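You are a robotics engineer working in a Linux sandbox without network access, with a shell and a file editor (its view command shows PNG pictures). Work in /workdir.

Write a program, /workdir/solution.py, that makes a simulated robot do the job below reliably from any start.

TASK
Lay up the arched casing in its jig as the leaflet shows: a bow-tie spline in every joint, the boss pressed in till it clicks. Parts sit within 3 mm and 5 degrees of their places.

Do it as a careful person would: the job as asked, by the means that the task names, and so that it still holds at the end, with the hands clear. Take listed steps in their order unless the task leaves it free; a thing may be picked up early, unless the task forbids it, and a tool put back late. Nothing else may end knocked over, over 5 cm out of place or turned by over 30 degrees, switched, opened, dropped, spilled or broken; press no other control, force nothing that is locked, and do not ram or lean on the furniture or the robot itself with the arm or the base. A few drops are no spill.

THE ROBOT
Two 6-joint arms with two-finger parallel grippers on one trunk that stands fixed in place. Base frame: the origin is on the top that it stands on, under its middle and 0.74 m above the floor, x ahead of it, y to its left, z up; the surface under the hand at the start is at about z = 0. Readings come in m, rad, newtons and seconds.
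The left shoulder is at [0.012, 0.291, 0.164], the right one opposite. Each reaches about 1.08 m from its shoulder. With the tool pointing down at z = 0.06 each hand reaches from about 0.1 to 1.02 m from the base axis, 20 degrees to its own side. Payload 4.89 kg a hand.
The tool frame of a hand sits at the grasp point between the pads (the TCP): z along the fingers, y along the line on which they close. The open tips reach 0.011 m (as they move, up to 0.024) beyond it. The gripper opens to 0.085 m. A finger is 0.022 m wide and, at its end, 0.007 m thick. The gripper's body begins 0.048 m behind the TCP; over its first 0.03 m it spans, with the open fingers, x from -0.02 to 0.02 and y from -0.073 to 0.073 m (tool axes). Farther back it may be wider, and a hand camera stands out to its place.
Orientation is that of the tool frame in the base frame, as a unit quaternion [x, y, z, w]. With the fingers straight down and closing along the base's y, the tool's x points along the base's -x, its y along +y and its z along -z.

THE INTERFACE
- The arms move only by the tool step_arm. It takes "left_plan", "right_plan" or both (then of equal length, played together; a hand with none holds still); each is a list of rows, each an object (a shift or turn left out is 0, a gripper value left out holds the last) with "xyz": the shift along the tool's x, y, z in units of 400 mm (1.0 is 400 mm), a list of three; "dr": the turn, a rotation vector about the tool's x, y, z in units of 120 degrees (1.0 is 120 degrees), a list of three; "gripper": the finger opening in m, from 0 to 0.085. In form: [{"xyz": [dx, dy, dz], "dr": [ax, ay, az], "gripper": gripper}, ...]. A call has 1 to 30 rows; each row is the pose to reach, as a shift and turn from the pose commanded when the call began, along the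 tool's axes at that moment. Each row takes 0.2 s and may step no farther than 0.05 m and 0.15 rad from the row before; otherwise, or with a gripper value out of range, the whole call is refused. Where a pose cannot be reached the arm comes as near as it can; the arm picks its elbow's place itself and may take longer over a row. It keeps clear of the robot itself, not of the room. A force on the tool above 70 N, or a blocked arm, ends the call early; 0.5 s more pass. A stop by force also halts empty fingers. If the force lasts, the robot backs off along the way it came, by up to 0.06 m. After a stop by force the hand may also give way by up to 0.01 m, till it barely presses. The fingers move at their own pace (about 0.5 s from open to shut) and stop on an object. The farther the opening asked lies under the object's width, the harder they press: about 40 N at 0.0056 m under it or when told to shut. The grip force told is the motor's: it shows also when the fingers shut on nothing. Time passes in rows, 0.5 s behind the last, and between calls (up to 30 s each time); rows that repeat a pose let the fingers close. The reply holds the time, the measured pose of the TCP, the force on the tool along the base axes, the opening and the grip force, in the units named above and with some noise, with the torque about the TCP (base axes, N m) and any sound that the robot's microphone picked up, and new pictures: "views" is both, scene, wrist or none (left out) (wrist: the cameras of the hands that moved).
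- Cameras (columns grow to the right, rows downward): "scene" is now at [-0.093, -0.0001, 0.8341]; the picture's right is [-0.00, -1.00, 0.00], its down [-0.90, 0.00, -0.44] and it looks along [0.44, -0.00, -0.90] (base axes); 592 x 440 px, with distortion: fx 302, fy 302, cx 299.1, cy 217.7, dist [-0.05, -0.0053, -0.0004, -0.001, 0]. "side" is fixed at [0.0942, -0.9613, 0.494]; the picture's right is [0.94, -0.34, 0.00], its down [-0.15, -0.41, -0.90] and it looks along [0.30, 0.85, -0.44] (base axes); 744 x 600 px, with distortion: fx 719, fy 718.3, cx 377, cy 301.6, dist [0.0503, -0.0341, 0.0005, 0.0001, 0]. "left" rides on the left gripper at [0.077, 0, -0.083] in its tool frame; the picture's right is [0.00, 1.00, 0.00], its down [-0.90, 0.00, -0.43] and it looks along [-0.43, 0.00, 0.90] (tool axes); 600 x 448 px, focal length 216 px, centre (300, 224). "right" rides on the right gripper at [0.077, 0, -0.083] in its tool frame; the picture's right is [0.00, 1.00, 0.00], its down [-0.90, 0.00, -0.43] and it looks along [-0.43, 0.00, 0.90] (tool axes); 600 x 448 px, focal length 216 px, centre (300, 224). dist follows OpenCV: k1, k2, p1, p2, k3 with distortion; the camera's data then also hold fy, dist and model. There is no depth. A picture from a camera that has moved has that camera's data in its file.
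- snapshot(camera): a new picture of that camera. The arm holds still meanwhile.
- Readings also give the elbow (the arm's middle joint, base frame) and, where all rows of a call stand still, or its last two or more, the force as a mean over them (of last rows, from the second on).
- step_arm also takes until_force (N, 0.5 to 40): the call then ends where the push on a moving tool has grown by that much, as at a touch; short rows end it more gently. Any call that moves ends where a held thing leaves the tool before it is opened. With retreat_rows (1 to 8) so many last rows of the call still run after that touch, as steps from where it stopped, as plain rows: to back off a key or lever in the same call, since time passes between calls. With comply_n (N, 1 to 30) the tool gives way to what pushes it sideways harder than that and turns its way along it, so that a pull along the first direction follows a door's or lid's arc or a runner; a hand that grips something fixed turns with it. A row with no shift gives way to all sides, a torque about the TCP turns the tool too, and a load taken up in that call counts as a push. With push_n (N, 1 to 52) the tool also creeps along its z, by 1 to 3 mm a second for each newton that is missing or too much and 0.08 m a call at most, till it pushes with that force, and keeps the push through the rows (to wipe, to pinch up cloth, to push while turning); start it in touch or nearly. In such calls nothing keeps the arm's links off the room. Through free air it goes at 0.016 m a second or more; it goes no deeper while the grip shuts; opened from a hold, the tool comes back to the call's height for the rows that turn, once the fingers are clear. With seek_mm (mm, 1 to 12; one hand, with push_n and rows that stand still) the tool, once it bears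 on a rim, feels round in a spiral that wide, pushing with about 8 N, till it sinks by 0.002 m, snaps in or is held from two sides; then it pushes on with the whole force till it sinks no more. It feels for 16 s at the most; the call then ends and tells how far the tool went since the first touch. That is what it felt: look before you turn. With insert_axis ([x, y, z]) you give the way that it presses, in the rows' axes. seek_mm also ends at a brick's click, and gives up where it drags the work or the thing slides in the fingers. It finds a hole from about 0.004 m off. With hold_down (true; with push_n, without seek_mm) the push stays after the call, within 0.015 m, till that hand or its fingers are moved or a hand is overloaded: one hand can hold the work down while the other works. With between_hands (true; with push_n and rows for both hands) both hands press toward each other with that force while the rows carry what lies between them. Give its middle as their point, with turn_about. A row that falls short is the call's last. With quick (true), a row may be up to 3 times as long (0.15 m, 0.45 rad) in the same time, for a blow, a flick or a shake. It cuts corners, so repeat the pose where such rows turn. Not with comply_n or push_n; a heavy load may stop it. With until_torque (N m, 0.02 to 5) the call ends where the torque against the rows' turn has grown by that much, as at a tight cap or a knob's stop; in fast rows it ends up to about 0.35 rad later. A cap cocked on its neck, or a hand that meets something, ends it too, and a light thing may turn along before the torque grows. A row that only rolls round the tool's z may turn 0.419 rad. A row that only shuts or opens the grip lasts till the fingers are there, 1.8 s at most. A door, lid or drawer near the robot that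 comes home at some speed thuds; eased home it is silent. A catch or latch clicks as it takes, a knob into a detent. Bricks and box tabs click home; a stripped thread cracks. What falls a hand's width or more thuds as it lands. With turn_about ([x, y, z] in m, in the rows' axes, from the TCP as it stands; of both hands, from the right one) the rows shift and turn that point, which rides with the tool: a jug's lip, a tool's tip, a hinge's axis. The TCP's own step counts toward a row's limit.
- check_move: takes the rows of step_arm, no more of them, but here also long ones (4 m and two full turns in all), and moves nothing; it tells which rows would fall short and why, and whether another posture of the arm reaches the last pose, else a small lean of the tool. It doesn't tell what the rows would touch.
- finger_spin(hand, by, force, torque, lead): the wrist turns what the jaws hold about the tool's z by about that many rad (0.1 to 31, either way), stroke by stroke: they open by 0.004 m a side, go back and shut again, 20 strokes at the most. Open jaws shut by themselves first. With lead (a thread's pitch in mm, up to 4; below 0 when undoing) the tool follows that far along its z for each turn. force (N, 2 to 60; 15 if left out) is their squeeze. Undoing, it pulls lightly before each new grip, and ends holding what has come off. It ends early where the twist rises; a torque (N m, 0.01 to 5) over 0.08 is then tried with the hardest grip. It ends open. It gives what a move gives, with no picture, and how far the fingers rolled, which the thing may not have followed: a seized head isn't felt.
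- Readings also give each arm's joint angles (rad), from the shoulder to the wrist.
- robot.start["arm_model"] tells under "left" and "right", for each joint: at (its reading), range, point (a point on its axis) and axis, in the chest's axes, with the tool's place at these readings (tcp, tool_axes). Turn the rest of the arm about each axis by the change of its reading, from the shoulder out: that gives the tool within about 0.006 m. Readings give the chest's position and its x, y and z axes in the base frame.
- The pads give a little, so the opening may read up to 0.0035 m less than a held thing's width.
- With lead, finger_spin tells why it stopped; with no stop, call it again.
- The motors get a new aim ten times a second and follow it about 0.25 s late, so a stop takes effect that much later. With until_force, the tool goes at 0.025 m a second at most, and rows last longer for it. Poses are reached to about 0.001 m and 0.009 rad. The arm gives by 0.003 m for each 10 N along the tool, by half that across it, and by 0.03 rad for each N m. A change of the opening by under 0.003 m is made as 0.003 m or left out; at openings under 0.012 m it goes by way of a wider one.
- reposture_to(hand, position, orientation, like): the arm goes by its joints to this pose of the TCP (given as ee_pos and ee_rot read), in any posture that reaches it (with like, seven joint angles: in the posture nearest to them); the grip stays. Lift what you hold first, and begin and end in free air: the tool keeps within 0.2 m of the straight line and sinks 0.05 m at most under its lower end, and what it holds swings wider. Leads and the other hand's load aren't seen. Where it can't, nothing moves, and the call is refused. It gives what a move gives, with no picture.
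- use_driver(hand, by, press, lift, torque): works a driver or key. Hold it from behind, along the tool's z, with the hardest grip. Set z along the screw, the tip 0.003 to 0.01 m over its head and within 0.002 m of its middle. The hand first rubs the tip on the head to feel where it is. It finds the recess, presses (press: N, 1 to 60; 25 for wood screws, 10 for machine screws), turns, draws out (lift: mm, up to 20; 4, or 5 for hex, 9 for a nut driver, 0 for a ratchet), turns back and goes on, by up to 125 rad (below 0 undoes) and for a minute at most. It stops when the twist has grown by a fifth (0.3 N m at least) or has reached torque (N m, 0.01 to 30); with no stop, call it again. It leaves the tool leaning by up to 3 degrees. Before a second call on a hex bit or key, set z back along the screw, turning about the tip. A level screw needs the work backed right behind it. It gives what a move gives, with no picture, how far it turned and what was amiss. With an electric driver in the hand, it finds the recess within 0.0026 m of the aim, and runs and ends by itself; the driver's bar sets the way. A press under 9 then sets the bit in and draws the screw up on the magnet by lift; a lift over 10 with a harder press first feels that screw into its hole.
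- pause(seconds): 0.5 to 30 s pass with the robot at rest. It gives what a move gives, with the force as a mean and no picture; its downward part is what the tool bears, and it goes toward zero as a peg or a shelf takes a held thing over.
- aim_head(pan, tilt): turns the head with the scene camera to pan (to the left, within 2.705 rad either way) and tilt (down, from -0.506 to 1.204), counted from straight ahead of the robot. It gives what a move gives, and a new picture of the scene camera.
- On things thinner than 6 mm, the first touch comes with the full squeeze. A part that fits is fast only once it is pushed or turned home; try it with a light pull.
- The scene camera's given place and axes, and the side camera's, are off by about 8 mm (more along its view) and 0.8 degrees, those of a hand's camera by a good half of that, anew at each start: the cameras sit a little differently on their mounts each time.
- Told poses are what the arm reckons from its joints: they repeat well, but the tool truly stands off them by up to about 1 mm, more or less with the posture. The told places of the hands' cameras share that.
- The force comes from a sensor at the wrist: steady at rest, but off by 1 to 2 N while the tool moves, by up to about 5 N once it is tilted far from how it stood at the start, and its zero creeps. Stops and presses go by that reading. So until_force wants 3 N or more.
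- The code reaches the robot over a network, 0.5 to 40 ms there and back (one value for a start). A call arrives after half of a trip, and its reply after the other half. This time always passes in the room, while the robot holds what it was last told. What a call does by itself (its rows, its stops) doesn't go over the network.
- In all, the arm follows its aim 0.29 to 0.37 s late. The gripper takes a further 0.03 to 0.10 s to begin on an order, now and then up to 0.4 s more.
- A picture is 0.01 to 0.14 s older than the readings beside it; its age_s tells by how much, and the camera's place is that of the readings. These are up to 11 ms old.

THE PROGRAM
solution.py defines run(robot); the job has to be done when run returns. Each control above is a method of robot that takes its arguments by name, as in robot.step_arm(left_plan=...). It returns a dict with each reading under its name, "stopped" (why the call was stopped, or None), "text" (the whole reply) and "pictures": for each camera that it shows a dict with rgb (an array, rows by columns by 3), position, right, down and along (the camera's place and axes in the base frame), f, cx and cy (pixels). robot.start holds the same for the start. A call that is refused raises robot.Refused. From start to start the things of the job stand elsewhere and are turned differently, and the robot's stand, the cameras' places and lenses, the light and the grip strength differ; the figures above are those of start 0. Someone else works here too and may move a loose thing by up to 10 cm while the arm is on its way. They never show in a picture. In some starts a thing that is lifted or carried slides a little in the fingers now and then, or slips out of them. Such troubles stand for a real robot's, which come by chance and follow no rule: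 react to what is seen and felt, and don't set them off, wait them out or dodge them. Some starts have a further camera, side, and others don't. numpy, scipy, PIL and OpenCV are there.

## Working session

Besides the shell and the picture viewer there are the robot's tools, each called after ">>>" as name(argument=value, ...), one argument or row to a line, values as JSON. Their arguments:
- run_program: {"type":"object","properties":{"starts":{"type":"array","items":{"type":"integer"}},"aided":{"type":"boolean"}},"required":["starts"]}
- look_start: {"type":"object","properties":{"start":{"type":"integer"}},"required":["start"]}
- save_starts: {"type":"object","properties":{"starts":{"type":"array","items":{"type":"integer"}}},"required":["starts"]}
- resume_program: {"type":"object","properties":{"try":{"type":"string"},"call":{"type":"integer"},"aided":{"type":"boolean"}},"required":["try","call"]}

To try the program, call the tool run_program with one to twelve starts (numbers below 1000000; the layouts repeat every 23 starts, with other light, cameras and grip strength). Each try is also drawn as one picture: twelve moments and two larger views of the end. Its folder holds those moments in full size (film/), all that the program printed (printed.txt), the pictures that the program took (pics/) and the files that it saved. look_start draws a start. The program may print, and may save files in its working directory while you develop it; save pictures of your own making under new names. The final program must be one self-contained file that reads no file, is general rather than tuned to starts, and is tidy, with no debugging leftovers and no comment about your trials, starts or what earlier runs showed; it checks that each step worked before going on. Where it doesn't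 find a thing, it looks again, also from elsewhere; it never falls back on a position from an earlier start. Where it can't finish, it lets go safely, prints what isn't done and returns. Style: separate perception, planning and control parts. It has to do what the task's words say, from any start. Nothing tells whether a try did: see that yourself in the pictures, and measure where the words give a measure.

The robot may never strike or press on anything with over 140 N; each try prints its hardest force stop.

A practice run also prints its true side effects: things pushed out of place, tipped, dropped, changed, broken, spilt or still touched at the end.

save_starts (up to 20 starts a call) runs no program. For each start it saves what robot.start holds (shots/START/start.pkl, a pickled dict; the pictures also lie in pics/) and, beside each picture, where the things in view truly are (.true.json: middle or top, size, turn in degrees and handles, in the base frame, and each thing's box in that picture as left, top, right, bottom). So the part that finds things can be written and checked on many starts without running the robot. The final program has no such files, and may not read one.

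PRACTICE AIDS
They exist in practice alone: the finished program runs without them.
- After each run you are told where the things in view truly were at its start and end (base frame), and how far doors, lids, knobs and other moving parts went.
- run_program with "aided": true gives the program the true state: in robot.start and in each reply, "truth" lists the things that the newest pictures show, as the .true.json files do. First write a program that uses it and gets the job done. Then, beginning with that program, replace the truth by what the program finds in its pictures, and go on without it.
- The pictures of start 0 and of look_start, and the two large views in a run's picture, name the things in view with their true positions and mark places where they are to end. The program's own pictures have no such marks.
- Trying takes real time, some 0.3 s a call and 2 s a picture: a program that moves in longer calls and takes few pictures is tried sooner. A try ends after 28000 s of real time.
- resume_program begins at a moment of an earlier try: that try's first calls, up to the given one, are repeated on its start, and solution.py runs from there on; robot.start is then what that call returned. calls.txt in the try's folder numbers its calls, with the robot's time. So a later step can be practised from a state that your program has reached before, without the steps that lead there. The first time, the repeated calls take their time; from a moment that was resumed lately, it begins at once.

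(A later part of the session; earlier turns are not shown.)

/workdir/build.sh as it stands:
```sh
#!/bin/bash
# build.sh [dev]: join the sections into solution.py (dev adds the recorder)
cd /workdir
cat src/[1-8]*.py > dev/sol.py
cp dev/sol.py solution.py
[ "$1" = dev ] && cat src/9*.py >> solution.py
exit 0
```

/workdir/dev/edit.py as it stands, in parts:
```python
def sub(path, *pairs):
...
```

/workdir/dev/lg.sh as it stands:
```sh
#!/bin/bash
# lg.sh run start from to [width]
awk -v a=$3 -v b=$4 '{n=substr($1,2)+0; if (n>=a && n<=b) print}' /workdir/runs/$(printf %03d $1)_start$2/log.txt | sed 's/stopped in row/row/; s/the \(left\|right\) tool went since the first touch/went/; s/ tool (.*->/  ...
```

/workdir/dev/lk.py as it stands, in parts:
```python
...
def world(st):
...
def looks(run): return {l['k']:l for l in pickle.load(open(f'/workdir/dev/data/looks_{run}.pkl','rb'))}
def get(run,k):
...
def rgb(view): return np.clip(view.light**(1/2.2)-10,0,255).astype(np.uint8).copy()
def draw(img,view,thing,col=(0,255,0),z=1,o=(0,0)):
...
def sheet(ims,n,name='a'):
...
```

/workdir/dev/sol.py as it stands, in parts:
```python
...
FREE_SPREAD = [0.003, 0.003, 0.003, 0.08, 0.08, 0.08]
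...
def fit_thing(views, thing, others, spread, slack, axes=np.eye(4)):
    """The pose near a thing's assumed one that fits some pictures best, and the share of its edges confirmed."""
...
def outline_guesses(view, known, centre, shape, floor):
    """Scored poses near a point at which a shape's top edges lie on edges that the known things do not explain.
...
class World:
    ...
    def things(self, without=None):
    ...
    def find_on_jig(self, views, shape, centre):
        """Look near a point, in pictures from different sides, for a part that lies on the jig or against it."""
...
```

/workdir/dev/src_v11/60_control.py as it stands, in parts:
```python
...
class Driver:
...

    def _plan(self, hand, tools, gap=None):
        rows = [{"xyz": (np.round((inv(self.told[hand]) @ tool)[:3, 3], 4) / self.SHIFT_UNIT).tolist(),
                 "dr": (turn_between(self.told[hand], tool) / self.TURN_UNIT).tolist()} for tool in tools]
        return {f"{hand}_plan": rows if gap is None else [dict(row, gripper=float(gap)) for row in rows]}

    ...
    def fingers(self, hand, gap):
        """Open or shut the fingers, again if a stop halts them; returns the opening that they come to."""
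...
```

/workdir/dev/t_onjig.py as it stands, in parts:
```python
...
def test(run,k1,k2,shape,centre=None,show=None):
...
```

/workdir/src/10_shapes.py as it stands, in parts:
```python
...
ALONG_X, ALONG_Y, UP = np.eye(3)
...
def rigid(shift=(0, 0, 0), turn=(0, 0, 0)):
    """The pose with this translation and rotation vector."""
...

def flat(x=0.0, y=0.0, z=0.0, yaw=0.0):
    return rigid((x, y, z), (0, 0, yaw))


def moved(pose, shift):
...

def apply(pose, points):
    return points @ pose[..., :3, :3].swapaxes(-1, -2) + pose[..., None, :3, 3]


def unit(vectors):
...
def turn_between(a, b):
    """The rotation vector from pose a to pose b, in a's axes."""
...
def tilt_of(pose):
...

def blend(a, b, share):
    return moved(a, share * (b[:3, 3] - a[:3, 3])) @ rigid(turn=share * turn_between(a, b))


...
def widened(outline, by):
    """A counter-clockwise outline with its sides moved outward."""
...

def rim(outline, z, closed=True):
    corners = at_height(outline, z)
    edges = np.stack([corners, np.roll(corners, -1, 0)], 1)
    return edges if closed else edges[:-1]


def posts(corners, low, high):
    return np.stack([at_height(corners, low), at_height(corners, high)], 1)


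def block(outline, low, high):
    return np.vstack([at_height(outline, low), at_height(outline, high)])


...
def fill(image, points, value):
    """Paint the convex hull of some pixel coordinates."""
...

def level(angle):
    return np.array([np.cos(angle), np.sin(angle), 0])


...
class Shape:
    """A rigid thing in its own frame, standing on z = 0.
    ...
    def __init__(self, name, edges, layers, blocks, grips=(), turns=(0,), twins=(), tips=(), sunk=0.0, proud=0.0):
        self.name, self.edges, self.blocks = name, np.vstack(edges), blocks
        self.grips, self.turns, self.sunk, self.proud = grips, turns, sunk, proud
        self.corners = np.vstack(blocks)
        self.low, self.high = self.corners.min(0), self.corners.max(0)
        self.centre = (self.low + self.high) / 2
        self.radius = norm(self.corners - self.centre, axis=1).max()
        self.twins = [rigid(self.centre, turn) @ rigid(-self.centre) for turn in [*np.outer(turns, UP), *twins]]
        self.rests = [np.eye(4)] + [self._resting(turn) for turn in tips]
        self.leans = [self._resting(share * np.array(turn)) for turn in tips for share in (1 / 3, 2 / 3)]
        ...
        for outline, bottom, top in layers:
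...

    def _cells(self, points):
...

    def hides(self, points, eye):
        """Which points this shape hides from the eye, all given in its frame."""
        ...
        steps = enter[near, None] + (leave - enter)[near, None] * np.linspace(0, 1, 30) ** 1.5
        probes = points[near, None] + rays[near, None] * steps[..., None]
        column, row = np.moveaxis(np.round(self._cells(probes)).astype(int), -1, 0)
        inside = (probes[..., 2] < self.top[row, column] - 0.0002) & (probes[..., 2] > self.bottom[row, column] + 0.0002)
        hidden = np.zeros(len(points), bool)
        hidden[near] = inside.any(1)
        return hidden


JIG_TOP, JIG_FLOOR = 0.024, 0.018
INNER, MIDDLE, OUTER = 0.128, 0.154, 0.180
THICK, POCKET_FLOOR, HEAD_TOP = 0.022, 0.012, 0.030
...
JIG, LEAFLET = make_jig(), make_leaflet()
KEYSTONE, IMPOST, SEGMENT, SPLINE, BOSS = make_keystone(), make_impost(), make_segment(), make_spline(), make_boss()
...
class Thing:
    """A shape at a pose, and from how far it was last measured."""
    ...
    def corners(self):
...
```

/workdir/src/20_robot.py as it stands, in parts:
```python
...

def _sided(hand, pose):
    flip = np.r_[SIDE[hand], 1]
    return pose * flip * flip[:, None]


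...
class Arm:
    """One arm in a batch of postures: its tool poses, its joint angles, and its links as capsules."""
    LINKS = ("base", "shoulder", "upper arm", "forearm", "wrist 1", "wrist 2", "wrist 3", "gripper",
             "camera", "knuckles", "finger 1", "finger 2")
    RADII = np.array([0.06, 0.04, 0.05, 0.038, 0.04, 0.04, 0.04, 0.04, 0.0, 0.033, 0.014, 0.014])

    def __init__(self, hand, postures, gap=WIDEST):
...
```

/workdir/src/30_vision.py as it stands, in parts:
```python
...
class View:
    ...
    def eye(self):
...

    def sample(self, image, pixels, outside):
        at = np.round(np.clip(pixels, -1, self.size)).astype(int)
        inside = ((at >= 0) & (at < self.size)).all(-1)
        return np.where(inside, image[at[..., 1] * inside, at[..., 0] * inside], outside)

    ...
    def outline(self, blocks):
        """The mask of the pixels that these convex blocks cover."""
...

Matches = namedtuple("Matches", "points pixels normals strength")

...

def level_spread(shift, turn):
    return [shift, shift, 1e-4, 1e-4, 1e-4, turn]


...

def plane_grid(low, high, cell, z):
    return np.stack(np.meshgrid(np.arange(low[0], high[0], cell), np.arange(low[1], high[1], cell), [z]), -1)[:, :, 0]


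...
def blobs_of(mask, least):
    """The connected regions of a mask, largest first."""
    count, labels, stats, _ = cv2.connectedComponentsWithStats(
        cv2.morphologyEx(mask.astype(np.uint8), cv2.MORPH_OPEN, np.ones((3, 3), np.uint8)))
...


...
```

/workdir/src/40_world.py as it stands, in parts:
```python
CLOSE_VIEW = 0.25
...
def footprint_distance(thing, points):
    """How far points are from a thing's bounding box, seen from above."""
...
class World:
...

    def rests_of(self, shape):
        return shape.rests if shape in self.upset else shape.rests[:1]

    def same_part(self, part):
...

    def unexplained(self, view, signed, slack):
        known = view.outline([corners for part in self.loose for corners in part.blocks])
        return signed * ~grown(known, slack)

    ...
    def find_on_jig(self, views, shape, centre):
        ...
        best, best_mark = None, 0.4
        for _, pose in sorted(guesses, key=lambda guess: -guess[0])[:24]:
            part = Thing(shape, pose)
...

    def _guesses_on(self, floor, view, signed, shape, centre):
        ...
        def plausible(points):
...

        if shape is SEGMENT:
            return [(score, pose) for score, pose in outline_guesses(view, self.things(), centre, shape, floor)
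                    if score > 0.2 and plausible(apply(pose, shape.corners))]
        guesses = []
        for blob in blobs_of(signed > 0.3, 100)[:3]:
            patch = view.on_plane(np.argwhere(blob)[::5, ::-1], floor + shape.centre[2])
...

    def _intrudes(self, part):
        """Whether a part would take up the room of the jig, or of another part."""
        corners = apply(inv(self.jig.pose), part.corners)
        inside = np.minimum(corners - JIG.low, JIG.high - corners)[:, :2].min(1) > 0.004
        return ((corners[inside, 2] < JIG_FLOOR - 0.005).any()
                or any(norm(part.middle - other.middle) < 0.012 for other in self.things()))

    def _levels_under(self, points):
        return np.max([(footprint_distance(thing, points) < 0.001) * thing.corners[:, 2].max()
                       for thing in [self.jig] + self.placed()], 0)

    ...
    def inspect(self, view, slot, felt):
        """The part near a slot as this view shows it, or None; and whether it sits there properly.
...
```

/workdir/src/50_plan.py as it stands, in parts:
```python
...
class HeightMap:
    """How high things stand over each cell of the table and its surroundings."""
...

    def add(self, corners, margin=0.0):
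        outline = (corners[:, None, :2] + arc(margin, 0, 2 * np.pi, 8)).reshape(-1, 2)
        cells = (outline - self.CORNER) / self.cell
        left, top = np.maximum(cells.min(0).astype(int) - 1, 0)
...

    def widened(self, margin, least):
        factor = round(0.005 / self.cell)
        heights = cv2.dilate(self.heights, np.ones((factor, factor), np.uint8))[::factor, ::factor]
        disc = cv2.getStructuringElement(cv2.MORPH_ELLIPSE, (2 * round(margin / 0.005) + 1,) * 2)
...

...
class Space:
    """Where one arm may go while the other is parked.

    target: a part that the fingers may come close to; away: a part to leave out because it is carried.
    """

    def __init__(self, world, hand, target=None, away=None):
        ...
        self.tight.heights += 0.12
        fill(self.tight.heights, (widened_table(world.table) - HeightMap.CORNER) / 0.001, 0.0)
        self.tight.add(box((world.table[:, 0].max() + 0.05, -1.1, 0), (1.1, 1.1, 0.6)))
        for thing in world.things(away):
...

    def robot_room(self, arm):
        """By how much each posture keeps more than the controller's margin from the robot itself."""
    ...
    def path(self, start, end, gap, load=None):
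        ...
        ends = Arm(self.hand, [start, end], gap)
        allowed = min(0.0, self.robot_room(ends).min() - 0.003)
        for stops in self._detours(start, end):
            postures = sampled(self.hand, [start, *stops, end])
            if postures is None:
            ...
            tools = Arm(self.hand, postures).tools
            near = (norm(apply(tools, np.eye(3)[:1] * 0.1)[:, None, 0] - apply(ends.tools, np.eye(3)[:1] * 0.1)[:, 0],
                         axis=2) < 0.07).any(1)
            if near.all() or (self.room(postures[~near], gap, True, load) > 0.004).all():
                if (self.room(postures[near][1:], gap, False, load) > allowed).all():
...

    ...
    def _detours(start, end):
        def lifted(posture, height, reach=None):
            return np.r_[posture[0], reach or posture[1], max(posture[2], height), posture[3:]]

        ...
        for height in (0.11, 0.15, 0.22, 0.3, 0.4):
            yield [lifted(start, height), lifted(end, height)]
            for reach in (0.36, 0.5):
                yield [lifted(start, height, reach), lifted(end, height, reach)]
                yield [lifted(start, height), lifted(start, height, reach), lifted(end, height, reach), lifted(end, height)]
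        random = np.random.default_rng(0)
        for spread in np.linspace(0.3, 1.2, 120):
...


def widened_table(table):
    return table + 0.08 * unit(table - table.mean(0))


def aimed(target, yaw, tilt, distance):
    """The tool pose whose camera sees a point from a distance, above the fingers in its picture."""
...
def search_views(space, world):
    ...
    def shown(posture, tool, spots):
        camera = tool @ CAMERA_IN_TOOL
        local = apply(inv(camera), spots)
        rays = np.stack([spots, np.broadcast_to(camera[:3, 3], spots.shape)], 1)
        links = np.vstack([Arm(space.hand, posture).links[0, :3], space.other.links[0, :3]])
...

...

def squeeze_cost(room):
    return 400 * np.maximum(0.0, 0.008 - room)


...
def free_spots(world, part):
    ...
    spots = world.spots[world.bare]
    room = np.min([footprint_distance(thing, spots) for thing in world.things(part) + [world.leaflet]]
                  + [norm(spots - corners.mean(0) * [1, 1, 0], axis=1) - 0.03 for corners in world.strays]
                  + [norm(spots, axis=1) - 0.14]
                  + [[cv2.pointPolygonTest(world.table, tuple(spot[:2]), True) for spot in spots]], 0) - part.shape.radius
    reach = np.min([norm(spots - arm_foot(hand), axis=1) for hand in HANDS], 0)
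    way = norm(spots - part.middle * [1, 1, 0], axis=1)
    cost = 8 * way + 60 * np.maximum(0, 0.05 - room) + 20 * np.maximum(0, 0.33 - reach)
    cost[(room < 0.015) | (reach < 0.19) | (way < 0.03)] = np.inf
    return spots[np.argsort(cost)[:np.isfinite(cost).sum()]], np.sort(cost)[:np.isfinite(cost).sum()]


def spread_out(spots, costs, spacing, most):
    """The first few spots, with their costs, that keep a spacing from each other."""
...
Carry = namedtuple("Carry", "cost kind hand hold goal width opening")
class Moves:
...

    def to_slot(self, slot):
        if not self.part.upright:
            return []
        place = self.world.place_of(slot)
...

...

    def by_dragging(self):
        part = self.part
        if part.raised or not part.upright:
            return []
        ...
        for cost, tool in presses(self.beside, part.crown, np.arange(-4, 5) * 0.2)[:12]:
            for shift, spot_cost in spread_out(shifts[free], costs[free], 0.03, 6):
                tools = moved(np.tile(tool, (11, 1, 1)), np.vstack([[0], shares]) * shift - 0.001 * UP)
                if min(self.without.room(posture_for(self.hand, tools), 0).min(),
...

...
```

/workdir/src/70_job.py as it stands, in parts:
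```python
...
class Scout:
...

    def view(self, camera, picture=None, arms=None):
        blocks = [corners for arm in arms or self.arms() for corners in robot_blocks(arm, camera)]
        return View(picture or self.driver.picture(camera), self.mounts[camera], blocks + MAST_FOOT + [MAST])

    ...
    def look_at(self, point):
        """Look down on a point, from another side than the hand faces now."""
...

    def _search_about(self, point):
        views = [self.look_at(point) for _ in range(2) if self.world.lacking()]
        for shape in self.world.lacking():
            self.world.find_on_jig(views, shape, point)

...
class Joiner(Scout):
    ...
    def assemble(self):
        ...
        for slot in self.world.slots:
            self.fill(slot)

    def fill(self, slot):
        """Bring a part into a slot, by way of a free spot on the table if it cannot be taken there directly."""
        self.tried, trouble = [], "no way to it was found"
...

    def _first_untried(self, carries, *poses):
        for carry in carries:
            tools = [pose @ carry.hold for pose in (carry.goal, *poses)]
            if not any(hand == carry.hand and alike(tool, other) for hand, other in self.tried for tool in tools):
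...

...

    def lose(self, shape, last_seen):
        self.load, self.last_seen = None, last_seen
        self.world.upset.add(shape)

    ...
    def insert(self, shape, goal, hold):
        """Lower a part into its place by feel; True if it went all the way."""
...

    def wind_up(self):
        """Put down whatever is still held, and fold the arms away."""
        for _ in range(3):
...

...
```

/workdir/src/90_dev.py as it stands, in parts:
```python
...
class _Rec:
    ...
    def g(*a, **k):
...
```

```bash
cd /workdir && cp -r src dev/src_v12 && ./build.sh && cd dev && (timeout 550 python t_plan.py $(seq 0 11) > /tmp/p1.txt 2>&1 &  timeout 550 python t_plan.py $(seq 12 22) > /tmp/p2.txt 2>&1; wait; cat /tmp/p1.txt /tmp/p2.txt | cut -c1-260)
```

```text
0 11 impr30:3 [shift spl [ 0.21 -0.44]>[ 0.33 -0.32] l10:4]
1 11 [shift spl [ 0.21 -0.46]>[ 0.37 -0.52] r30:5]
2 9 [drag seg [0.19 0.45]>[0.32 0.49] l23:7]
3 9 keyl10:5 segl30:4
4 9 [shift spl [ 0.14 -0.53]>[ 0.29 -0.65] r30:5]
5 12 impr30:3 [drag seg [0.19 0.38]>[0.32 0.36] l23:7] [shift spl [ 0.22 -0.56]>[ 0.35 -0.54] r10:2]
6 11 [drag seg [0.21 0.38]>[0.33 0.4 ] r0:4] [shift spl [0.1  0.01]>[ 0.32 -0.22] l20:5]
7 10 [shift spl [ 0.03 -0.28]>[ 0.32 -0.22] l10:3]
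8 9 segr30:4 splr0:4 [shift spl [ 0.2  -0.42]>[ 0.36 -0.29] r38:6]
9 9 [drag seg [0.19 0.37]>[0.31 0.41] l23:7]
10 10 segr20:3 [shift spl [ 0.2  -0.43]>[ 0.34 -0.25] l20:4]
11 10 segr30:4 [shift spl [ 0.2 -0.5]>[ 0.36 -0.54] r20:5] bosr30:3
12 10 
13 8 impr20:6 spll10:6
14 11 [drag spl [ 0.26 -0.15]>[ 0.32 -0.22] l0:3]
15 10 splr10:7 [shift spl [ 0.23 -0.5 ]>[ 0.38 -0.42] r20:5]
16 8 segl20:3
17 9 segr10:2!P1 [drag seg [0.11 0.29]>[0.1  0.21] r0:7] spll10:5
18 9 splr10:7 bosr20:3
19 9 impr20:5 [drag spl [ 0.17 -0.15]>[ 0.12 -0.16] r0:4] bosr30:3
20 9 
21 11 segr10:9!P1 [shift spl [ 0.18 -0.47]>[ 0.38 -0.39] r30:5] [shift spl [ 0.14 -0.56]>[ 0.35 -0.56] r38:6]
22 9 impl30:5 segr30:6 segl20:5
```

```bash
cd /workdir/dev && timeout 200 python - <<'E'
from t_onjig import *
show=[]
print(sorted(looks('13:12')))
test('13:12',189,191,'segment',np.array([0.362,-0.058,0.03]),show)
if show: sheet(show,2)
E
```

```text
[35, 39, 42, 45, 52, 73, 94, 104, 106, 112, 114, 116, 119, 122, 124, 126, 129, 148, 156, 158, 161, 179, 189, 191, 195, 226, 229, 236, 240, 271, 275, 306, 309, 340, 343, 374, 377, 408, 411, 434, 436, 442, 453, 456, 467, 470, 481, 484, 495, 498, 509, 512, 523, 526, 537, 540, 551, 554, 565, 568, 579, 582, 593]
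13:12 189 191 2.8 s (array([ 308., -159.,   30.]), 4, 'true', array([ 307., -171.,   29.]), 0)
```

```bash
cd /workdir/dev && ./lg.sh 13 12 160 240 170 | head -60; timeout 200 python - <<'E'
from t_onjig import *
w,v2,h,t=get('13:12',191); _,v1,_,_=get('13:12',189)
print([(s.name,s.part and (s.part.middle*1000).round()) for s in w.slots if s.part])
print([(p.shape.name,(p.middle*1000).round()) for p in w.loose])
print([(x['name'],np.round(np.array(x['centre'])*1000),x['tilt'],x['yaw']) for x in t if x['name'].startswith('seg')])
w.find_on_jig([v1,v2],SEGMENT,np.array([0.362,-0.058,0.03]))
ims=[]
for v in (v1,v2):
    im=rgb(v); draw(im,v,w.loose[-1]); ims.append(im)
sheet(ims,2)
E
```

```text
#161 look right 11 known, lacking [] strays 0
#168 hold [-0.2 -0. 0.1]mm [-0. 0.2 0.3]deg
#168 goal [0.3 0. 0.3]mm [-0.1 -0. -0.3]deg
#172 insert True [-0.3 -0.6 0.4]mm [-0.4 -0. 0.1]deg
#175 inspect lower right segment [ 0.5 -0.3 -0.3]mm [ 0. -0.1 -0.1]deg True
#175 == upper right segment t=355.4
#175 SEAT segment (41.0,164.9,-0.0 yaw-172.3 tilt0.0) right w0.0525 cost 1.0 lean 0 -> (389.6,-105.9,18.0 yaw-119.3 tilt0.0)
#179 look right 10 known, lacking [] strays 0
#185 SABOTAGE
#187 SETBACK a part slipped out of the fingers
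#187 FIND MISSING ['segment'] [ 0.4 -0.1 0.1]
#189 look right 9 known, lacking ['segment'] strays 0
#191 look right 9 known, lacking ['segment'] strays 0
#191 on jig segment: (450.7,-77.5,-2.8 yaw-90.3 tilt8.3)
#191 SEAT segment (199.1,330.1,-0.0 yaw75.9 tilt0.0) right w0.0525 cost 2.0 lean 10 -> (389.6,-105.9,18.0 yaw-119.3 tilt0.0)
#195 look right 10 known, lacking [] strays 0
#203 hold [ 0.1 -0.1 -0.2]mm [-0.1 0.3 -0.2]deg
#203 goal [-0.7 -0.4 -0.2]mm [-0.2 -0.1 0.1]deg
#205 step_arm {'until_force': 8} ['row 2 (right hand): TOUCH'] [0.4064, -0.0942, 0.0791] [-0.4, -1.0, -0.4] 0.0536
#205 insert False [-0.3 10. 30.7]mm [-0.5 0.3 0.3]deg
#209 hold [-0.4 -0.3 -2.5]mm [-0.1 -0.1 -0.3]deg
#209 goal [-0.9 -0.3 0.1]mm [-0.1 -0.1 0.2]deg
#211 step_arm {'until_force': 8} ['row 2 (right hand): TOUCH'] [0.4071, -0.0941, 0.0769] [-0.3, -2.2, 1.3] 0.0536
#211 insert False [-0.3 11.2 25.8]mm [ 0.3 -0.2 -0. ]deg
#215 hold [ 0.3 -0.1 0.2]mm [-0. -0.2 -0.1]deg
#215 goal [-1.1 -0.3 0.7]mm [ 0. -0. 0.3]deg
#217 step_arm {'until_force': 8} ['row 2 (right hand): TOUCH'] [0.4062, -0.0933, 0.0742] [0.2, -1.1, -0.2] 0.0533
#217 insert False [-0.4 10.1 22.5]mm [-0.1 0.2 -0.2]deg
#218 SETBACK the part does not go in
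#218 set down at (368.3,300.4,0.0 yaw75.8 tilt0.0)
#223 step_arm {'until_force': 5} ['row 3 (right hand): TOUCH'] [0.3655, 0.2828, 0.0299] [0.4, -1.6, 0.4] 0.0529
#226 look right 10 known, lacking [] strays 0
#226 SEAT segment (368.8,299.6,-0.0 yaw75.1 tilt0.0) right w0.0525 cost 1.0 lean 0 -> (389.6,-105.9,18.0 yaw-119.3 tilt0.0)
#229 look right 10 known, lacking [] strays 0
#233 step_arm {} ['row 5 (right hand): the held thing left the tool'] [0.3723, 0.3127, 0.0875] [-0.2, -1.2, -1.9] 0.0
#234 SETBACK a part slipped out of the fingers
#234 FIND MISSING ['segment'] [0.4 0.3 0.1]
#236 look right 10 known, lacking [] strays 0
#236 SEAT segment (369.4,301.6,-0.0 yaw75.6 tilt0.0) right w0.0525 cost 1.0 lean 0 -> (389.6,-105.9,18.0 yaw-119.3 tilt0.0)
#240 look right 10 known, lacking [] strays 0
[('keystone', array([422., -30.,  33.])), ('right impost', array([ 230., -184.,   29.])), ('left impost', array([231., 124.,  29.])), ('lower right segment', array([ 307., -171.,   29.]))]
[('spline', array([ 324., -404.,   12.])), ('spline', array([ 259., -439.,   12.])), ('spline', array([ 539., -256.,   12.])), ('spline', array([ 623., -360.,   12.])), ('segment', array([203., 329.,  11.])), ('segment', array([545., 370.,  11.])), ('spline', array([ 272., -330.,   12.])), ('boss', array([ 354., -313.,   10.])), ('spline', array([ 428., -314.,   12.]))]
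[]
```

View /workdir/view/a.png

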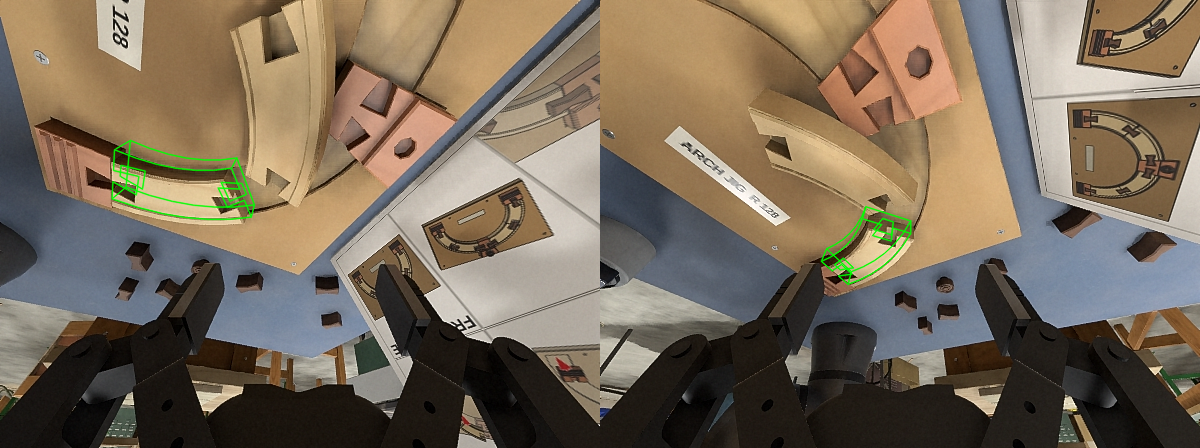

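```bash
cd /workdir/dev && timeout 400 python - <<'E'
from t_onjig import *
w,v2,h,t=get('13:12',191); _,v1,_,_=get('13:12',189)
views=[v1,v2]; centre=np.array([0.38,-0.08,0.03])
G=[]
for v in views:
    for floor in (0,JIG_TOP,JIG_FLOOR+THICK):
        for s,p in outline_guesses(v,w.things(),centre,SEGMENT,floor): G.append((s,floor,p))
G.sort(key=lambda g:-g[0])
for s,f,p in G[:14]:
    best=None
    for tilt in [(0,0,0),(0.25,0,0),(-0.25,0,0),(0,0.25,0),(0,-0.25,0)]:
        part=Thing(SEGMENT,p@rigid(SEGMENT.centre,tilt)@rigid(-SEGMENT.centre))
        for _ in range(3): part.pose,sup=fit_thing(views,part,w.things(),FREE_SPREAD,0.004)
        if best is None or sup>best[0]: best=(sup,tilt,part)
    print(round(s,2),f,(p[:3,3]*1000).round(),round(np.degrees(np.arctan2(p[1,0],p[0,0]))),'->',round(best[0],2),best[1],(best[2].middle*1000).round(),round(np.degrees(tilt_of(best[2].pose))))
E
```

```text
0.39 0 [361. -56.   0.] -60 -> 0.63 (0, 0, 0) [361. -59.   9.] 17
0.33 0.024 [365. -57.  24.] -68 -> 0.87 (0.25, 0, 0) [361. -58.  43.] 19
0.33 0.024 [449. -20.  24.] -90 -> 0.33 (0, -0.25, 0) [445. -22.  40.] 12
0.32 0 [464. -18.   0.] -90 -> 0.33 (0, -0.25, 0) [461. -17.  10.] 18
0.31 0.024 [ 309. -162.   24.] -158 -> 0.66 (-0.25, 0, 0) [ 306. -166.   27.] 14
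0.3 0.039999999999999994 [481. -61.  40.] 90 -> 0.33 (0, 0.25, 0) [484. -61.  51.] 21
0.3 0.039999999999999994 [362. -54.  40.] -68 -> 0.87 (0.25, 0, 0) [361. -58.  43.] 19
0.29 0.039999999999999994 [438. -52.  40.] -105 -> 0.36 (0, 0, 0) [437. -52.  49.] 6
0.29 0.039999999999999994 [442. -17.  40.] -83 -> 0.33 (-0.25, 0, 0) [440. -19.  50.] 7
0.28 0.039999999999999994 [363. -58.  40.] 105 -> 0.4 (0, 0.25, 0) [369. -58.  50.] 14
0.27 0 [ 312. -181.    0.] -158 -> 0.76 (0, 0.25, 0) [ 308. -178.   14.] 13
0.27 0.039999999999999994 [375. -55.  40.] -68 -> 0.39 (0, 0, 0) [373. -55.  50.] 8
0.27 0.039999999999999994 [ 301. -144.   40.] -165 -> 0.45 (0, 0, 0) [ 298. -146.   45.] 3
0.27 0 [465. -50.   0.] 105 -> 0.41 (0, -0.25, 0) [469. -48.  13.] 14
```

```bash
cd /workdir/dev && python - <<'E'
from edit import sub
sub('10_shapes.py',
('''    def hides(self, points, eye):''','''    def contains(self, points):
        """Which points, given in this shape's frame, lie within it."""
        cells = np.clip(np.round(self._cells(points)).astype(int), 0, np.array(self.top.shape[::-1]) - 1)
        cell, z = (cells[..., 1], cells[..., 0]), points[..., 2]
        return (z < self.top[cell] - 0.0002) & (z > self.bottom[cell] + 0.0002)

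    def hides(self, points, eye):'''),
('''        probes = points[near, None] + rays[near, None] * steps[..., None]
        column, row = np.moveaxis(np.round(self._cells(probes)).astype(int), -1, 0)
        inside = (probes[..., 2] < self.top[row, column] - 0.0002) & (probes[..., 2] > self.bottom[row, column] + 0.0002)
        hidden = np.zeros(len(points), bool)
        hidden[near] = inside.any(1)
''','''        hidden = np.zeros(len(points), bool)
        hidden[near] = self.contains(points[near, None] + rays[near, None] * steps[..., None]).any(1)
'''))
sub('40_world.py',
('''        corners = apply(inv(self.jig.pose), part.corners)
        inside = np.minimum(corners - JIG.low, JIG.high - corners)[:, :2].min(1) > 0.004
        return ((corners[inside, 2] < JIG_FLOOR - 0.005).any()
                or any(norm(part.middle - other.middle) < 0.012 for other in self.things()))
''','''        core = part.middle + np.array([0, 0.35, 0.7])[:, None, None] * (part.corners - part.middle)
        return any(other.shape.contains(apply(inv(other.pose), core)).any() for other in self.things())
'''),
('''            return [(score, pose) for score, pose in outline_guesses(view, self.things(), centre, shape, floor)
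                    if score > 0.2 and plausible(apply(pose, shape.corners))]
''','''            leans = [about(shape.centre, 0.25 * way) for way in (0 * UP, ALONG_X, -ALONG_X, ALONG_Y, -ALONG_Y)]
            return [(score, pose @ lean) for score, pose in outline_guesses(view, self.things(), centre, shape, floor)
                    if score > 0.2 and plausible(apply(pose, shape.corners)) for lean in leans]
'''),
('''key=lambda guess: -guess[0])[:24]:''','''key=lambda guess: -guess[0])[:60 if shape is SEGMENT else 24]:'''))
sub('10_shapes.py',
('''def flat(x=0.0''','''def about(point, turn):
    """A turn about a point."""
    return rigid(point, turn) @ rigid(-point)


def flat(x=0.0'''),
('''[rigid(self.centre, turn) @ rigid(-self.centre) for turn in''','''[about(self.centre, turn) for turn in'''))
E
cd .. && ./build.sh && cd dev && timeout 500 python - <<'E'
from t_onjig import *
show=[]
test('13:12',189,191,'segment',np.array([0.38,-0.08,0.03]),show)
test('12:16',100,102,'impost',show=show); test('12:16',104,106,'impost',show=show)
ks=[k for k in looks('12:19') if k>=356]
for a,b in list(zip(ks,ks[1:]))[::2]: test('12:19',a,b,'spline',show=show)
# nothing to find: must give None
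test('13:12',112,114,'segment'); test('13:12',122,124,'segment'); test('13:12',434,436,'boss')
E
grep -h "on jig" /workdir/runs/01[23]_*/log.txt | head -30
```

```text
13:12 189 191 5.3 s (array([361., -58.,  43.]), 19, 'true', array([362., -58.,  43.]), 20)
12:16 100 102 2.2 s (array([ 321., -131.,   49.]), 89, 'true', array([ 321., -131.,   48.]), 90)
12:16 104 106 2.2 s (array([ 316., -134.,   46.]), 88, 'true', array([ 321., -131.,   48.]), 90)
12:19 356 358 0.2 s None
12:19 360 362 0.9 s (array([357.,   4.,  44.]), 90, 'true', array([358.,   3.,  42.]), 90)
12:19 364 366 1.1 s None
12:19 368 370 1.1 s None
12:19 376 378 0.9 s None
12:19 381 385 0.0 s None
12:19 388 392 1.0 s None
12:19 394 396 0.0 s None
12:19 401 406 0.0 s None
12:19 408 412 0.0 s None
12:19 416 419 1.0 s None
12:19 422 424 1.4 s (array([358.,   4.,  41.]), 91, 'true', array([358.,   3.,  42.]), 90)
12:19 432 438 1.6 s (array([357.,   2.,  44.]), 89, 'true', array([358.,   3.,  42.]), 90)
12:19 441 447 1.6 s (array([357.,   1.,  45.]), 89, 'true', array([358.,   3.,  42.]), 90)
12:19 451 457 0.0 s None
12:19 461 467 1.4 s (array([357.,   2.,  45.]), 90, 'true', array([358.,   3.,  42.]), 90)
12:19 470 476 1.6 s (array([357.,   2.,  45.]), 89, 'true', array([358.,   3.,  42.]), 90)
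12:19 479 485 1.5 s (array([357.,   2.,  45.]), 89, 'true', array([358.,   3.,  42.]), 90)
12:19 489 495 0.0 s None
12:19 498 504 0.0 s None
12:19 508 514 1.2 s (array([357.,   1.,  45.]), 89, 'true', array([358.,   3.,  42.]), 90)
12:19 521 527 0.0 s None
13:12 112 114 1.4 s None
13:12 122 124 2.8 s None
13:12 434 436 0.0 s None
#97   on jig impost: (285.5,-108.4,20.4 yaw151.5 tilt2.9)
#124   on jig segment: (372.2,-59.0,39.1 yaw-104.0 tilt4.8)
#156   on jig segment: (231.0,103.0,39.4 yaw62.8 tilt0.6)
#213   on jig segment: (373.3,98.8,38.1 yaw-36.1 tilt14.4)
#50   on jig keystone: (308.9,37.4,23.0 yaw-156.7 tilt1.8)
#181   on jig segment: (382.3,188.8,36.0 yaw-49.5 tilt11.5)
#100   on jig impost: (334.8,-122.3,-1.3 yaw113.3 tilt3.2)
#136   on jig segment: (347.0,-92.7,23.0 yaw162.4 tilt0.4)
#147   on jig segment: (357.8,-113.9,21.7 yaw-146.3 tilt7.5)
#315   on jig spline: (204.9,110.5,31.9 yaw-25.4 tilt89.1)
#392   on jig spline: False
#394   on jig spline: (474.1,-213.9,41.8 yaw-1.7 tilt83.2)
#419   on jig spline: (239.8,-74.7,37.3 yaw-114.7 tilt89.0)
#424   on jig spline: (251.4,-61.3,41.6 yaw0.1 tilt90.0)
#244   on jig spline: False
#265   on jig spline: (206.9,-112.1,26.0 yaw87.7 tilt2.0)
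#278   on jig spline: (263.6,87.0,37.0 yaw69.6 tilt93.1)
#375   on jig boss: False
#106   on jig impost: False
#126   on jig impost: (235.3,-76.9,24.2 yaw-168.6 tilt0.5)
#158   on jig segment: (312.6,-181.5,22.6 yaw-162.9 tilt5.6)
#191   on jig segment: (450.7,-77.5,-2.8 yaw-90.3 tilt8.3)
#436   on jig segment: (411.7,-107.5,36.4 yaw-144.7 tilt30.2)
#164   on jig segment: False
#320   on jig spline: False
#347   on jig spline: False
#351   on jig spline: False
#355   on jig spline: False
#359   on jig spline: False
#416   on jig spline: (363.4,-49.9,51.2 yaw176.3 tilt4.3)
```

```bash
cd /workdir && awk 'length>120 {print FILENAME":"FNR": "$0}' src/[1-8]*.py; python -m pyflakes solution.py 2>&1 | head; python -m pycodestyle --version; python - <<'E'
import ast,re,collections
src=open('/workdir/solution.py').read(); t=ast.parse(src)
names=collections.Counter(re.findall(r'[A-Za-z_]\w*',src))
for n in ast.walk(t):
    if isinstance(n,(ast.FunctionDef,ast.ClassDef)) and names[n.name]<2: print('unused def',n.name)
    if isinstance(n,ast.Name) and isinstance(n.ctx,ast.Store) and names[n.id]<2: print('unused name',n.id)
    if isinstance(n,ast.Attribute) and isinstance(n.ctx,ast.Store) and names[n.attr]<2: print('unused attr',n.attr)
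for f in ast.walk(t):
    if isinstance(f,ast.FunctionDef):
        st={n.id for n in ast.walk(f) if isinstance(n,ast.Name) and isinstance(n.ctx,ast.Store)}|{a.arg for a in f.args.args}
        ld={n.id for n in ast.walk(f) if isinstance(n,ast.Name) and isinstance(n.ctx,ast.Load)}
        u=st-ld-{'_','self'}
        if u: print(f.name,u)
E
```

```text
src/10_shapes.py:213:     return Shape("jig", [rim(plate, JIG_TOP), rim(plate, 0), rim(mouth, JIG_TOP - 0.0003), rim(recess, JIG_FLOOR + 0.0004)],
src/40_world.py:166:         """Per pixel: +1 for unknown reddish wood, -1 for the jig, the segments and the table, 0 where it cannot show."""
src/40_world.py:207:                 guesses += silhouette_guesses(view, signed, blob, shape, shape.rests + shape.leans, shape.radius / 20, floor)
src/50_plan.py:28:     shares = np.array(list(itertools.product(*(np.linspace(0, 1, int(side / spacing) + 2) for side in np.ptp(corners, 0)))))
src/50_plan.py:172:                 yield [lifted(start, height), lifted(start, height, reach), lifted(end, height, reach), lifted(end, height)]
src/50_plan.py:224:         framed = (np.abs(local[:, 0]) < 1.15 * local[:, 2]) & (np.abs(local[:, 1] + 0.35 * local[:, 2]) < 0.45 * local[:, 2])
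src/50_plan.py:284:                   + [[cv2.pointPolygonTest(world.table, tuple(spot[:2]), True) for spot in spots]], 0) - part.shape.radius
src/50_plan.py:349:                     found.append(Carry(cost + spot_cost + 2, "drag", self.hand, inv(part.pose) @ moved(tool, 0.003 * UP),
src/70_job.py:398:             _, tool = min(options, key=lambda option: option[0] + 0.3 * norm(turn_between(option[1], driver.told[hand])))
python3.13: No module named pyflakes
unused def run
unused name LINKS
unused name count
blobs_of {'count'}
python3.13: No module named pycodestyle
```

```bash
cd /workdir/dev && python - <<'E'
from edit import sub
sub('10_shapes.py',
('''    return Shape("jig", [rim(plate, JIG_TOP), rim(plate, 0), rim(mouth, JIG_TOP - 0.0003), rim(recess, JIG_FLOOR + 0.0004)],
                 [(plate, 0, JIG_TOP), (mouth, 0, JIG_FLOOR)], [block(plate, 0, JIG_TOP)])
''','''    edges = [rim(plate, JIG_TOP), rim(plate, 0), rim(mouth, JIG_TOP - 0.0003), rim(recess, JIG_FLOOR + 0.0004)]
    return Shape("jig", edges, [(plate, 0, JIG_TOP), (mouth, 0, JIG_FLOOR)], [block(plate, 0, JIG_TOP)])
'''),
('''def flat(x=0.0, y=0.0, z=0.0, yaw=0.0):
''','''def flat(x=0.0, y=0.0, z=0.0, yaw=0.0):
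    """A pose that is turned about the vertical alone."""
'''),
('''def apply(pose, points):
''','''def apply(pose, points):
    """Points taken from a pose's frame into the outer one; both may be batches."""
'''),
('''def blend(a, b, share):
''','''def blend(a, b, share):
    """The pose that lies a share of the way from a to b."""
'''),
('''def rim(outline, z, closed=True):
''','''def rim(outline, z, closed=True):
    """The level edges along an outline."""
'''),
('''def posts(corners, low, high):
''','''def posts(corners, low, high):
    """The upright edges at some corners."""
'''),
('''def block(outline, low, high):
''','''def block(outline, low, high):
    """The corners of an upright prism."""
'''),
('''def level(angle):
''','''def level(angle):
    """The level direction at an angle from x."""
'''),
('''JIG_TOP, JIG_FLOOR = 0.024, 0.018
INNER''','''# Sizes of the jig and the parts. The jig's origin is the centre of the arch, and its y points to the keystone.
JIG_TOP, JIG_FLOOR = 0.024, 0.018
INNER'''))
sub('20_robot.py',
('''    """One arm in a batch of postures: its tool poses, its joint angles, and its links as capsules."""
    LINKS = ("base", "shoulder", "upper arm", "forearm", "wrist 1", "wrist 2", "wrist 3", "gripper",
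             "camera", "knuckles", "finger 1", "finger 2")
''','''    """One arm in a batch of postures: its tool poses, its joint angles, and its links as capsules.

    The links are: base, shoulder, upper arm, forearm, three wrists, gripper, camera, knuckles, two fingers.
    """
'''),
('''def _sided(hand, pose):
''','''def _sided(hand, pose):
    """Poses mirrored between the right arm's side and this hand's."""
'''))
sub('30_vision.py',
('''    count, labels, stats, _ = cv2.connected''','''    _, labels, stats, _ = cv2.connected'''),
('''Matches = namedtuple(''','''# Points on a shape, the pixels at which their edges were found, the edges' normals there, and how clear they are.
Matches = namedtuple('''),
('''    def sample(self, image, pixels, outside):
''','''    def sample(self, image, pixels, outside):
        """An image's values at some pixels, and a given value where they are out of the frame."""
'''),
('''def level_spread(shift, turn):
''','''def level_spread(shift, turn):
    """The spread for the fit of a thing that stays on its ground."""
'''),
('''def plane_grid(low, high, cell, z):
''','''def plane_grid(low, high, cell, z):
    """Rows and columns of points on a level plane."""
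'''))
sub('40_world.py',
('''        """Per pixel: +1 for unknown reddish wood, -1 for the jig, the segments and the table, 0 where it cannot show."""''',
 '''        """Per pixel: +1 for unknown reddish wood, -1 for the jig, a segment or the table, 0 where none can show."""'''),
('''        guesses = []
        for blob in blobs_of(signed > 0.3, 100)[:3]:''','''        guesses, rests = [], shape.rests + shape.leans
        for blob in blobs_of(signed > 0.3, 100)[:3]:'''),
('''shape, shape.rests + shape.leans, shape.radius / 20, floor)''','''shape, rests, shape.radius / 20, floor)'''),
('''    def unexplained(self, view, signed, slack):
''','''    def unexplained(self, view, signed, slack):
        """A signed map with the known loose parts, and some pixels round them, taken out."""
'''),
('''    def _levels_under(self, points):
''','''    def _levels_under(self, points):
        """The heights on which a part could rest at these points."""
'''),
('''    def rests_of(self, shape):
''','''    def rests_of(self, shape):
        """The ways in which a part of this shape may be lying."""
'''))
sub('50_plan.py',
('''    shares = np.array(list(itertools.product(*(np.linspace(0, 1, int(side / spacing) + 2) for side in np.ptp(corners, 0)))))
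''','''    ticks = [np.linspace(0, 1, int(side / spacing) + 2) for side in np.ptp(corners, 0)]
    shares = np.array(list(itertools.product(*ticks)))
'''),
('''        def lifted(posture, height, reach=None):
''','''        """Lists of postures to pass between two others: none, then over the top, then scattered ones."""
        def lifted(posture, height, reach=None):
'''),
('''            yield [lifted(start, height), lifted(end, height)]
            for reach in (0.36, 0.5):
                yield [lifted(start, height, reach), lifted(end, height, reach)]
                yield [lifted(start, height), lifted(start, height, reach), lifted(end, height, reach), lifted(end, height)]
''','''            over_start, over_end = lifted(start, height), lifted(end, height)
            yield [over_start, over_end]
            for reach in (0.36, 0.5):
                drawn_in = [lifted(start, height, reach), lifted(end, height, reach)]
                yield drawn_in
                yield [over_start, *drawn_in, over_end]
'''),
('''        local = apply(inv(camera), spots)
''','''        right, down, along = apply(inv(camera), spots).T
'''),
('''        framed = (np.abs(local[:, 0]) < 1.15 * local[:, 2]) & (np.abs(local[:, 1] + 0.35 * local[:, 2]) < 0.45 * local[:, 2])
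''','''        framed = (np.abs(right) < 1.15 * along) & (np.abs(down + 0.35 * along) < 0.45 * along)
'''),
('''    room = np.min([footprint_distance(thing, spots) for thing in world.things(part) + [world.leaflet]]
                  + [norm(spots - corners.mean(0) * [1, 1, 0], axis=1) - 0.03 for corners in world.strays]
                  + [norm(spots, axis=1) - 0.14]
                  + [[cv2.pointPolygonTest(world.table, tuple(spot[:2]), True) for spot in spots]], 0) - part.shape.radius
''','''    to_things = [footprint_distance(thing, spots) for thing in world.things(part) + [world.leaflet]]
    to_strays = [norm(spots - corners.mean(0) * [1, 1, 0], axis=1) - 0.03 for corners in world.strays]
    to_mast = norm(spots, axis=1) - 0.14
    to_edge = [cv2.pointPolygonTest(world.table, tuple(spot[:2]), True) for spot in spots]
    room = np.min([*to_things, *to_strays, to_mast, to_edge], 0) - part.shape.radius
'''),
('''    cost[(room < 0.015) | (reach < 0.19) | (way < 0.03)] = np.inf
    return spots[np.argsort(cost)[:np.isfinite(cost).sum()]], np.sort(cost)[:np.isfinite(cost).sum()]
''','''    usable = np.flatnonzero((room >= 0.015) & (reach >= 0.19) & (way >= 0.03))
    order = usable[np.argsort(cost[usable])]
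    return spots[order], cost[order]
'''),
('''            for shift, spot_cost in spread_out(shifts[free], costs[free], 0.03, 6):
''','''            hold = inv(part.pose) @ moved(tool, 0.003 * UP)
            for shift, spot_cost in spread_out(shifts[free], costs[free], 0.03, 6):
'''),
('''                    found.append(Carry(cost + spot_cost + 2, "drag", self.hand, inv(part.pose) @ moved(tool, 0.003 * UP),
                                       moved(part.pose, shift), 0, 0))
''','''                    found.append(Carry(cost + spot_cost + 2, "drag", self.hand, hold, moved(part.pose, shift), 0, 0))
'''),
('''    def by_dragging(self):
''','''    def by_dragging(self):
        """The ways to slide the part to a free spot, for when the fingers cannot get round it."""
'''),
('''    def to_slot(self, slot):
''','''    def to_slot(self, slot):
        """The ways straight into a slot."""
'''),
('''def squeeze_cost(room):
''','''def squeeze_cost(room):
    """How awkward it is that the arm has so little room to the robot itself."""
'''),
('''    def add(self, corners, margin=0.0):
''','''    def add(self, corners, margin=0.0):
        """Enter a convex block, grown by a margin."""
'''),
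('''    def widened(self, margin, least):
''','''    def widened(self, margin, least):
        """A coarser map that keeps a margin from everything, and a least height."""
'''),
('''        fill(self.tight.heights, (widened_table(world.table) - HeightMap.CORNER) / 0.001, 0.0)
''','''        open_ground = world.table + 0.08 * unit(world.table - world.table.mean(0))
        fill(self.tight.heights, (open_ground - HeightMap.CORNER) / 0.001, 0.0)
'''),
('''def widened_table(table):
    return table + 0.08 * unit(table - table.mean(0))


''',''),
('''        allowed = min(0.0, self.robot_room(ends).min() - 0.003)
''','''        allowed = min(0.0, self.robot_room(ends).min() - 0.003)
        marker = 0.1 * ALONG_X[None]
'''),
('''            near = (norm(apply(tools, np.eye(3)[:1] * 0.1)[:, None, 0] - apply(ends.tools, np.eye(3)[:1] * 0.1)[:, 0],
                         axis=2) < 0.07).any(1)
''','''            # Close to either end the hand may be among the things; in between it keeps well away from them.
            near = (norm(apply(tools, marker) - apply(ends.tools, marker)[:, 0], axis=2) < 0.07).any(1)
'''),
('''    """Where one arm may go while the other is parked.

    target: a part that the fingers may come close to; away: a part to leave out because it is carried.
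''','''    """Where one arm may go while the other is parked.

    target: a part that the fingers may come close to; away: a part to leave out because it is carried.
    Its maps: tight for the fingers at work, wide for the hand on its way, for_links for the arm.
'''))
sub('60_control.py',
('''    def _plan(self, hand, tools, gap=None):
''','''    def _plan(self, hand, tools, gap=None):
        """The argument of a call that leads a hand through some tool poses."""
'''))
sub('70_job.py',
('''            _, tool = min(options, key=lambda option: option[0] + 0.3 * norm(turn_between(option[1], driver.told[hand])))
''','''            present = driver.told[hand]
            _, tool = min(options, key=lambda option: option[0] + 0.3 * norm(turn_between(option[1], present)))
'''),
('''    def view(self, camera, picture=None, arms=None):
''','''    def view(self, camera, picture=None, arms=None):
        """A new picture of a camera, or an earlier one with the arms as they stood then."""
'''),
('''    def _search_about(self, point):
''','''    def _search_about(self, point):
        """Look at a point from two sides, for missing parts on the table and on the jig."""
'''),
('''    def lose(self, shape, last_seen):
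''','''    def lose(self, shape, last_seen):
        """Note that a part has to be looked for, and may have fallen over."""
'''),
('''    def _first_untried(self, carries, *poses):
''','''    def _first_untried(self, carries, *poses):
        """The first carry whose tool pose, at its goal and at these poses of the part, was not used before."""
'''),
('''            self.fill(slot)

''','''            self.fill(slot)
        self.review()

'''),
('''    def wind_up(self):
''','''    def review(self):
        """Look the finished arch over, and strike out any part that is not seen to sit in its slot."""
        views = []
        for slot in self.world.slots:
            def sits(view):
                near = norm(slot.part.middle - view.eye) < CLOSE_VIEW
                return near and self.world.inspect(view, slot, slot.part.pose)[1]

            for _ in range(3):
                if not any(map(sits, views)):
                    views.insert(0, self.look_at(slot.part.middle))
            if not any(map(sits, views)):
                slot.part = None

    def wind_up(self):
'''))
E
cd /workdir; head -c 300 src/40_world.py | cat -A | head -5; tail -c 100 src/30_vision.py | cat -A | tail -3
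```

```text
CLOSE_VIEW = 0.25$
$
$
def in_good_sight(eye, points):$
    """Whether points on the table are near enough, and seen steeply enough, to tell parts apart."""$
swung, doubts), key=lambda pair: pair[0][0] - pair[1])$
    return found if support > 0.35 else None$
```

```bash
cd /workdir/dev && python - <<'E'
from edit import sub
sub('70_job.py',
('''        views = []
        for slot in self.world.slots:
            def sits(view):
                near = norm(slot.part.middle - view.eye) < CLOSE_VIEW
                return near and self.world.inspect(view, slot, slot.part.pose)[1]

            for _ in range(3):
                if not any(map(sits, views)):
                    views.insert(0, self.look_at(slot.part.middle))
            if not any(map(sits, views)):
                slot.part = None
''','''        unseen = list(self.world.slots)
        for slot in 2 * self.world.slots:
            if slot in unseen:
                view = self.look_at(slot.part.middle)
                unseen = [other for other in unseen if not self.world.shows_seated(view, other)]
        for slot in unseen:
            slot.part = None
'''))
open('/workdir/src/40_world.py','a').write('''
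    def shows_seated(self, view, slot):
        """Whether a view shows, from close by, that a slot's part is still in its place."""
        return norm(slot.part.middle - view.eye) < CLOSE_VIEW and self.inspect(view, slot, slot.part.pose)[1]
''')
E
cd /workdir && cat > build.sh <<'E'
#!/bin/bash
# build.sh [dev]: join the sections into solution.py (dev adds the recorder)
cd /workdir
python - <<'P'
import glob
open('dev/sol.py','w').write('\n\n\n'.join(open(f).read().strip('\n') for f in sorted(glob.glob('src/[1-8]*.py')))+'\n')
P
cp dev/sol.py solution.py
[ "$1" = dev ] && cat src/9*.py >> solution.py
exit 0
E
./build.sh dev; grep -n "^_SABOTAGE" solution.py; grep -n -B4 -A2 "def shows_seated" solution.py; awk 'length>120' dev/sol.py; cd dev; timeout 300 python t_plan.py 0 14 17 21
```

```text
2090:_SABOTAGE = 0
1108-        part = Thing(slot.shape, inv(move) @ pose, norm(pose[:3, 3] - view.eye))
1109-        askew = turn_between(place, part.pose) * [1, 1, slot.shape is not BOSS]
1110-        return part, norm(part.pose[:3, 3] - place[:3, 3]) < 0.002 and norm(askew) < 3 * DEG
1111-
1112:    def shows_seated(self, view, slot):
1113-        """Whether a view shows, from close by, that a slot's part is still in its place."""
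1114-        return norm(slot.part.middle - view.eye) < CLOSE_VIEW and self.inspect(view, slot, slot.part.pose)[1]
0 11 impr30:3 [shift spl [ 0.21 -0.44]>[ 0.33 -0.32] l10:4]
14 13 [drag spl [ 0.26 -0.15]>[ 0.32 -0.22] l0:3]
17 12 segr10:2!P1 [drag seg [0.11 0.29]>[0.1  0.21] r0:7] spll10:5
21 12 segr10:9!P1 [shift spl [ 0.18 -0.47]>[ 0.38 -0.39] r30:5] [shift spl [ 0.14 -0.56]>[ 0.35 -0.56] r38:6]
```

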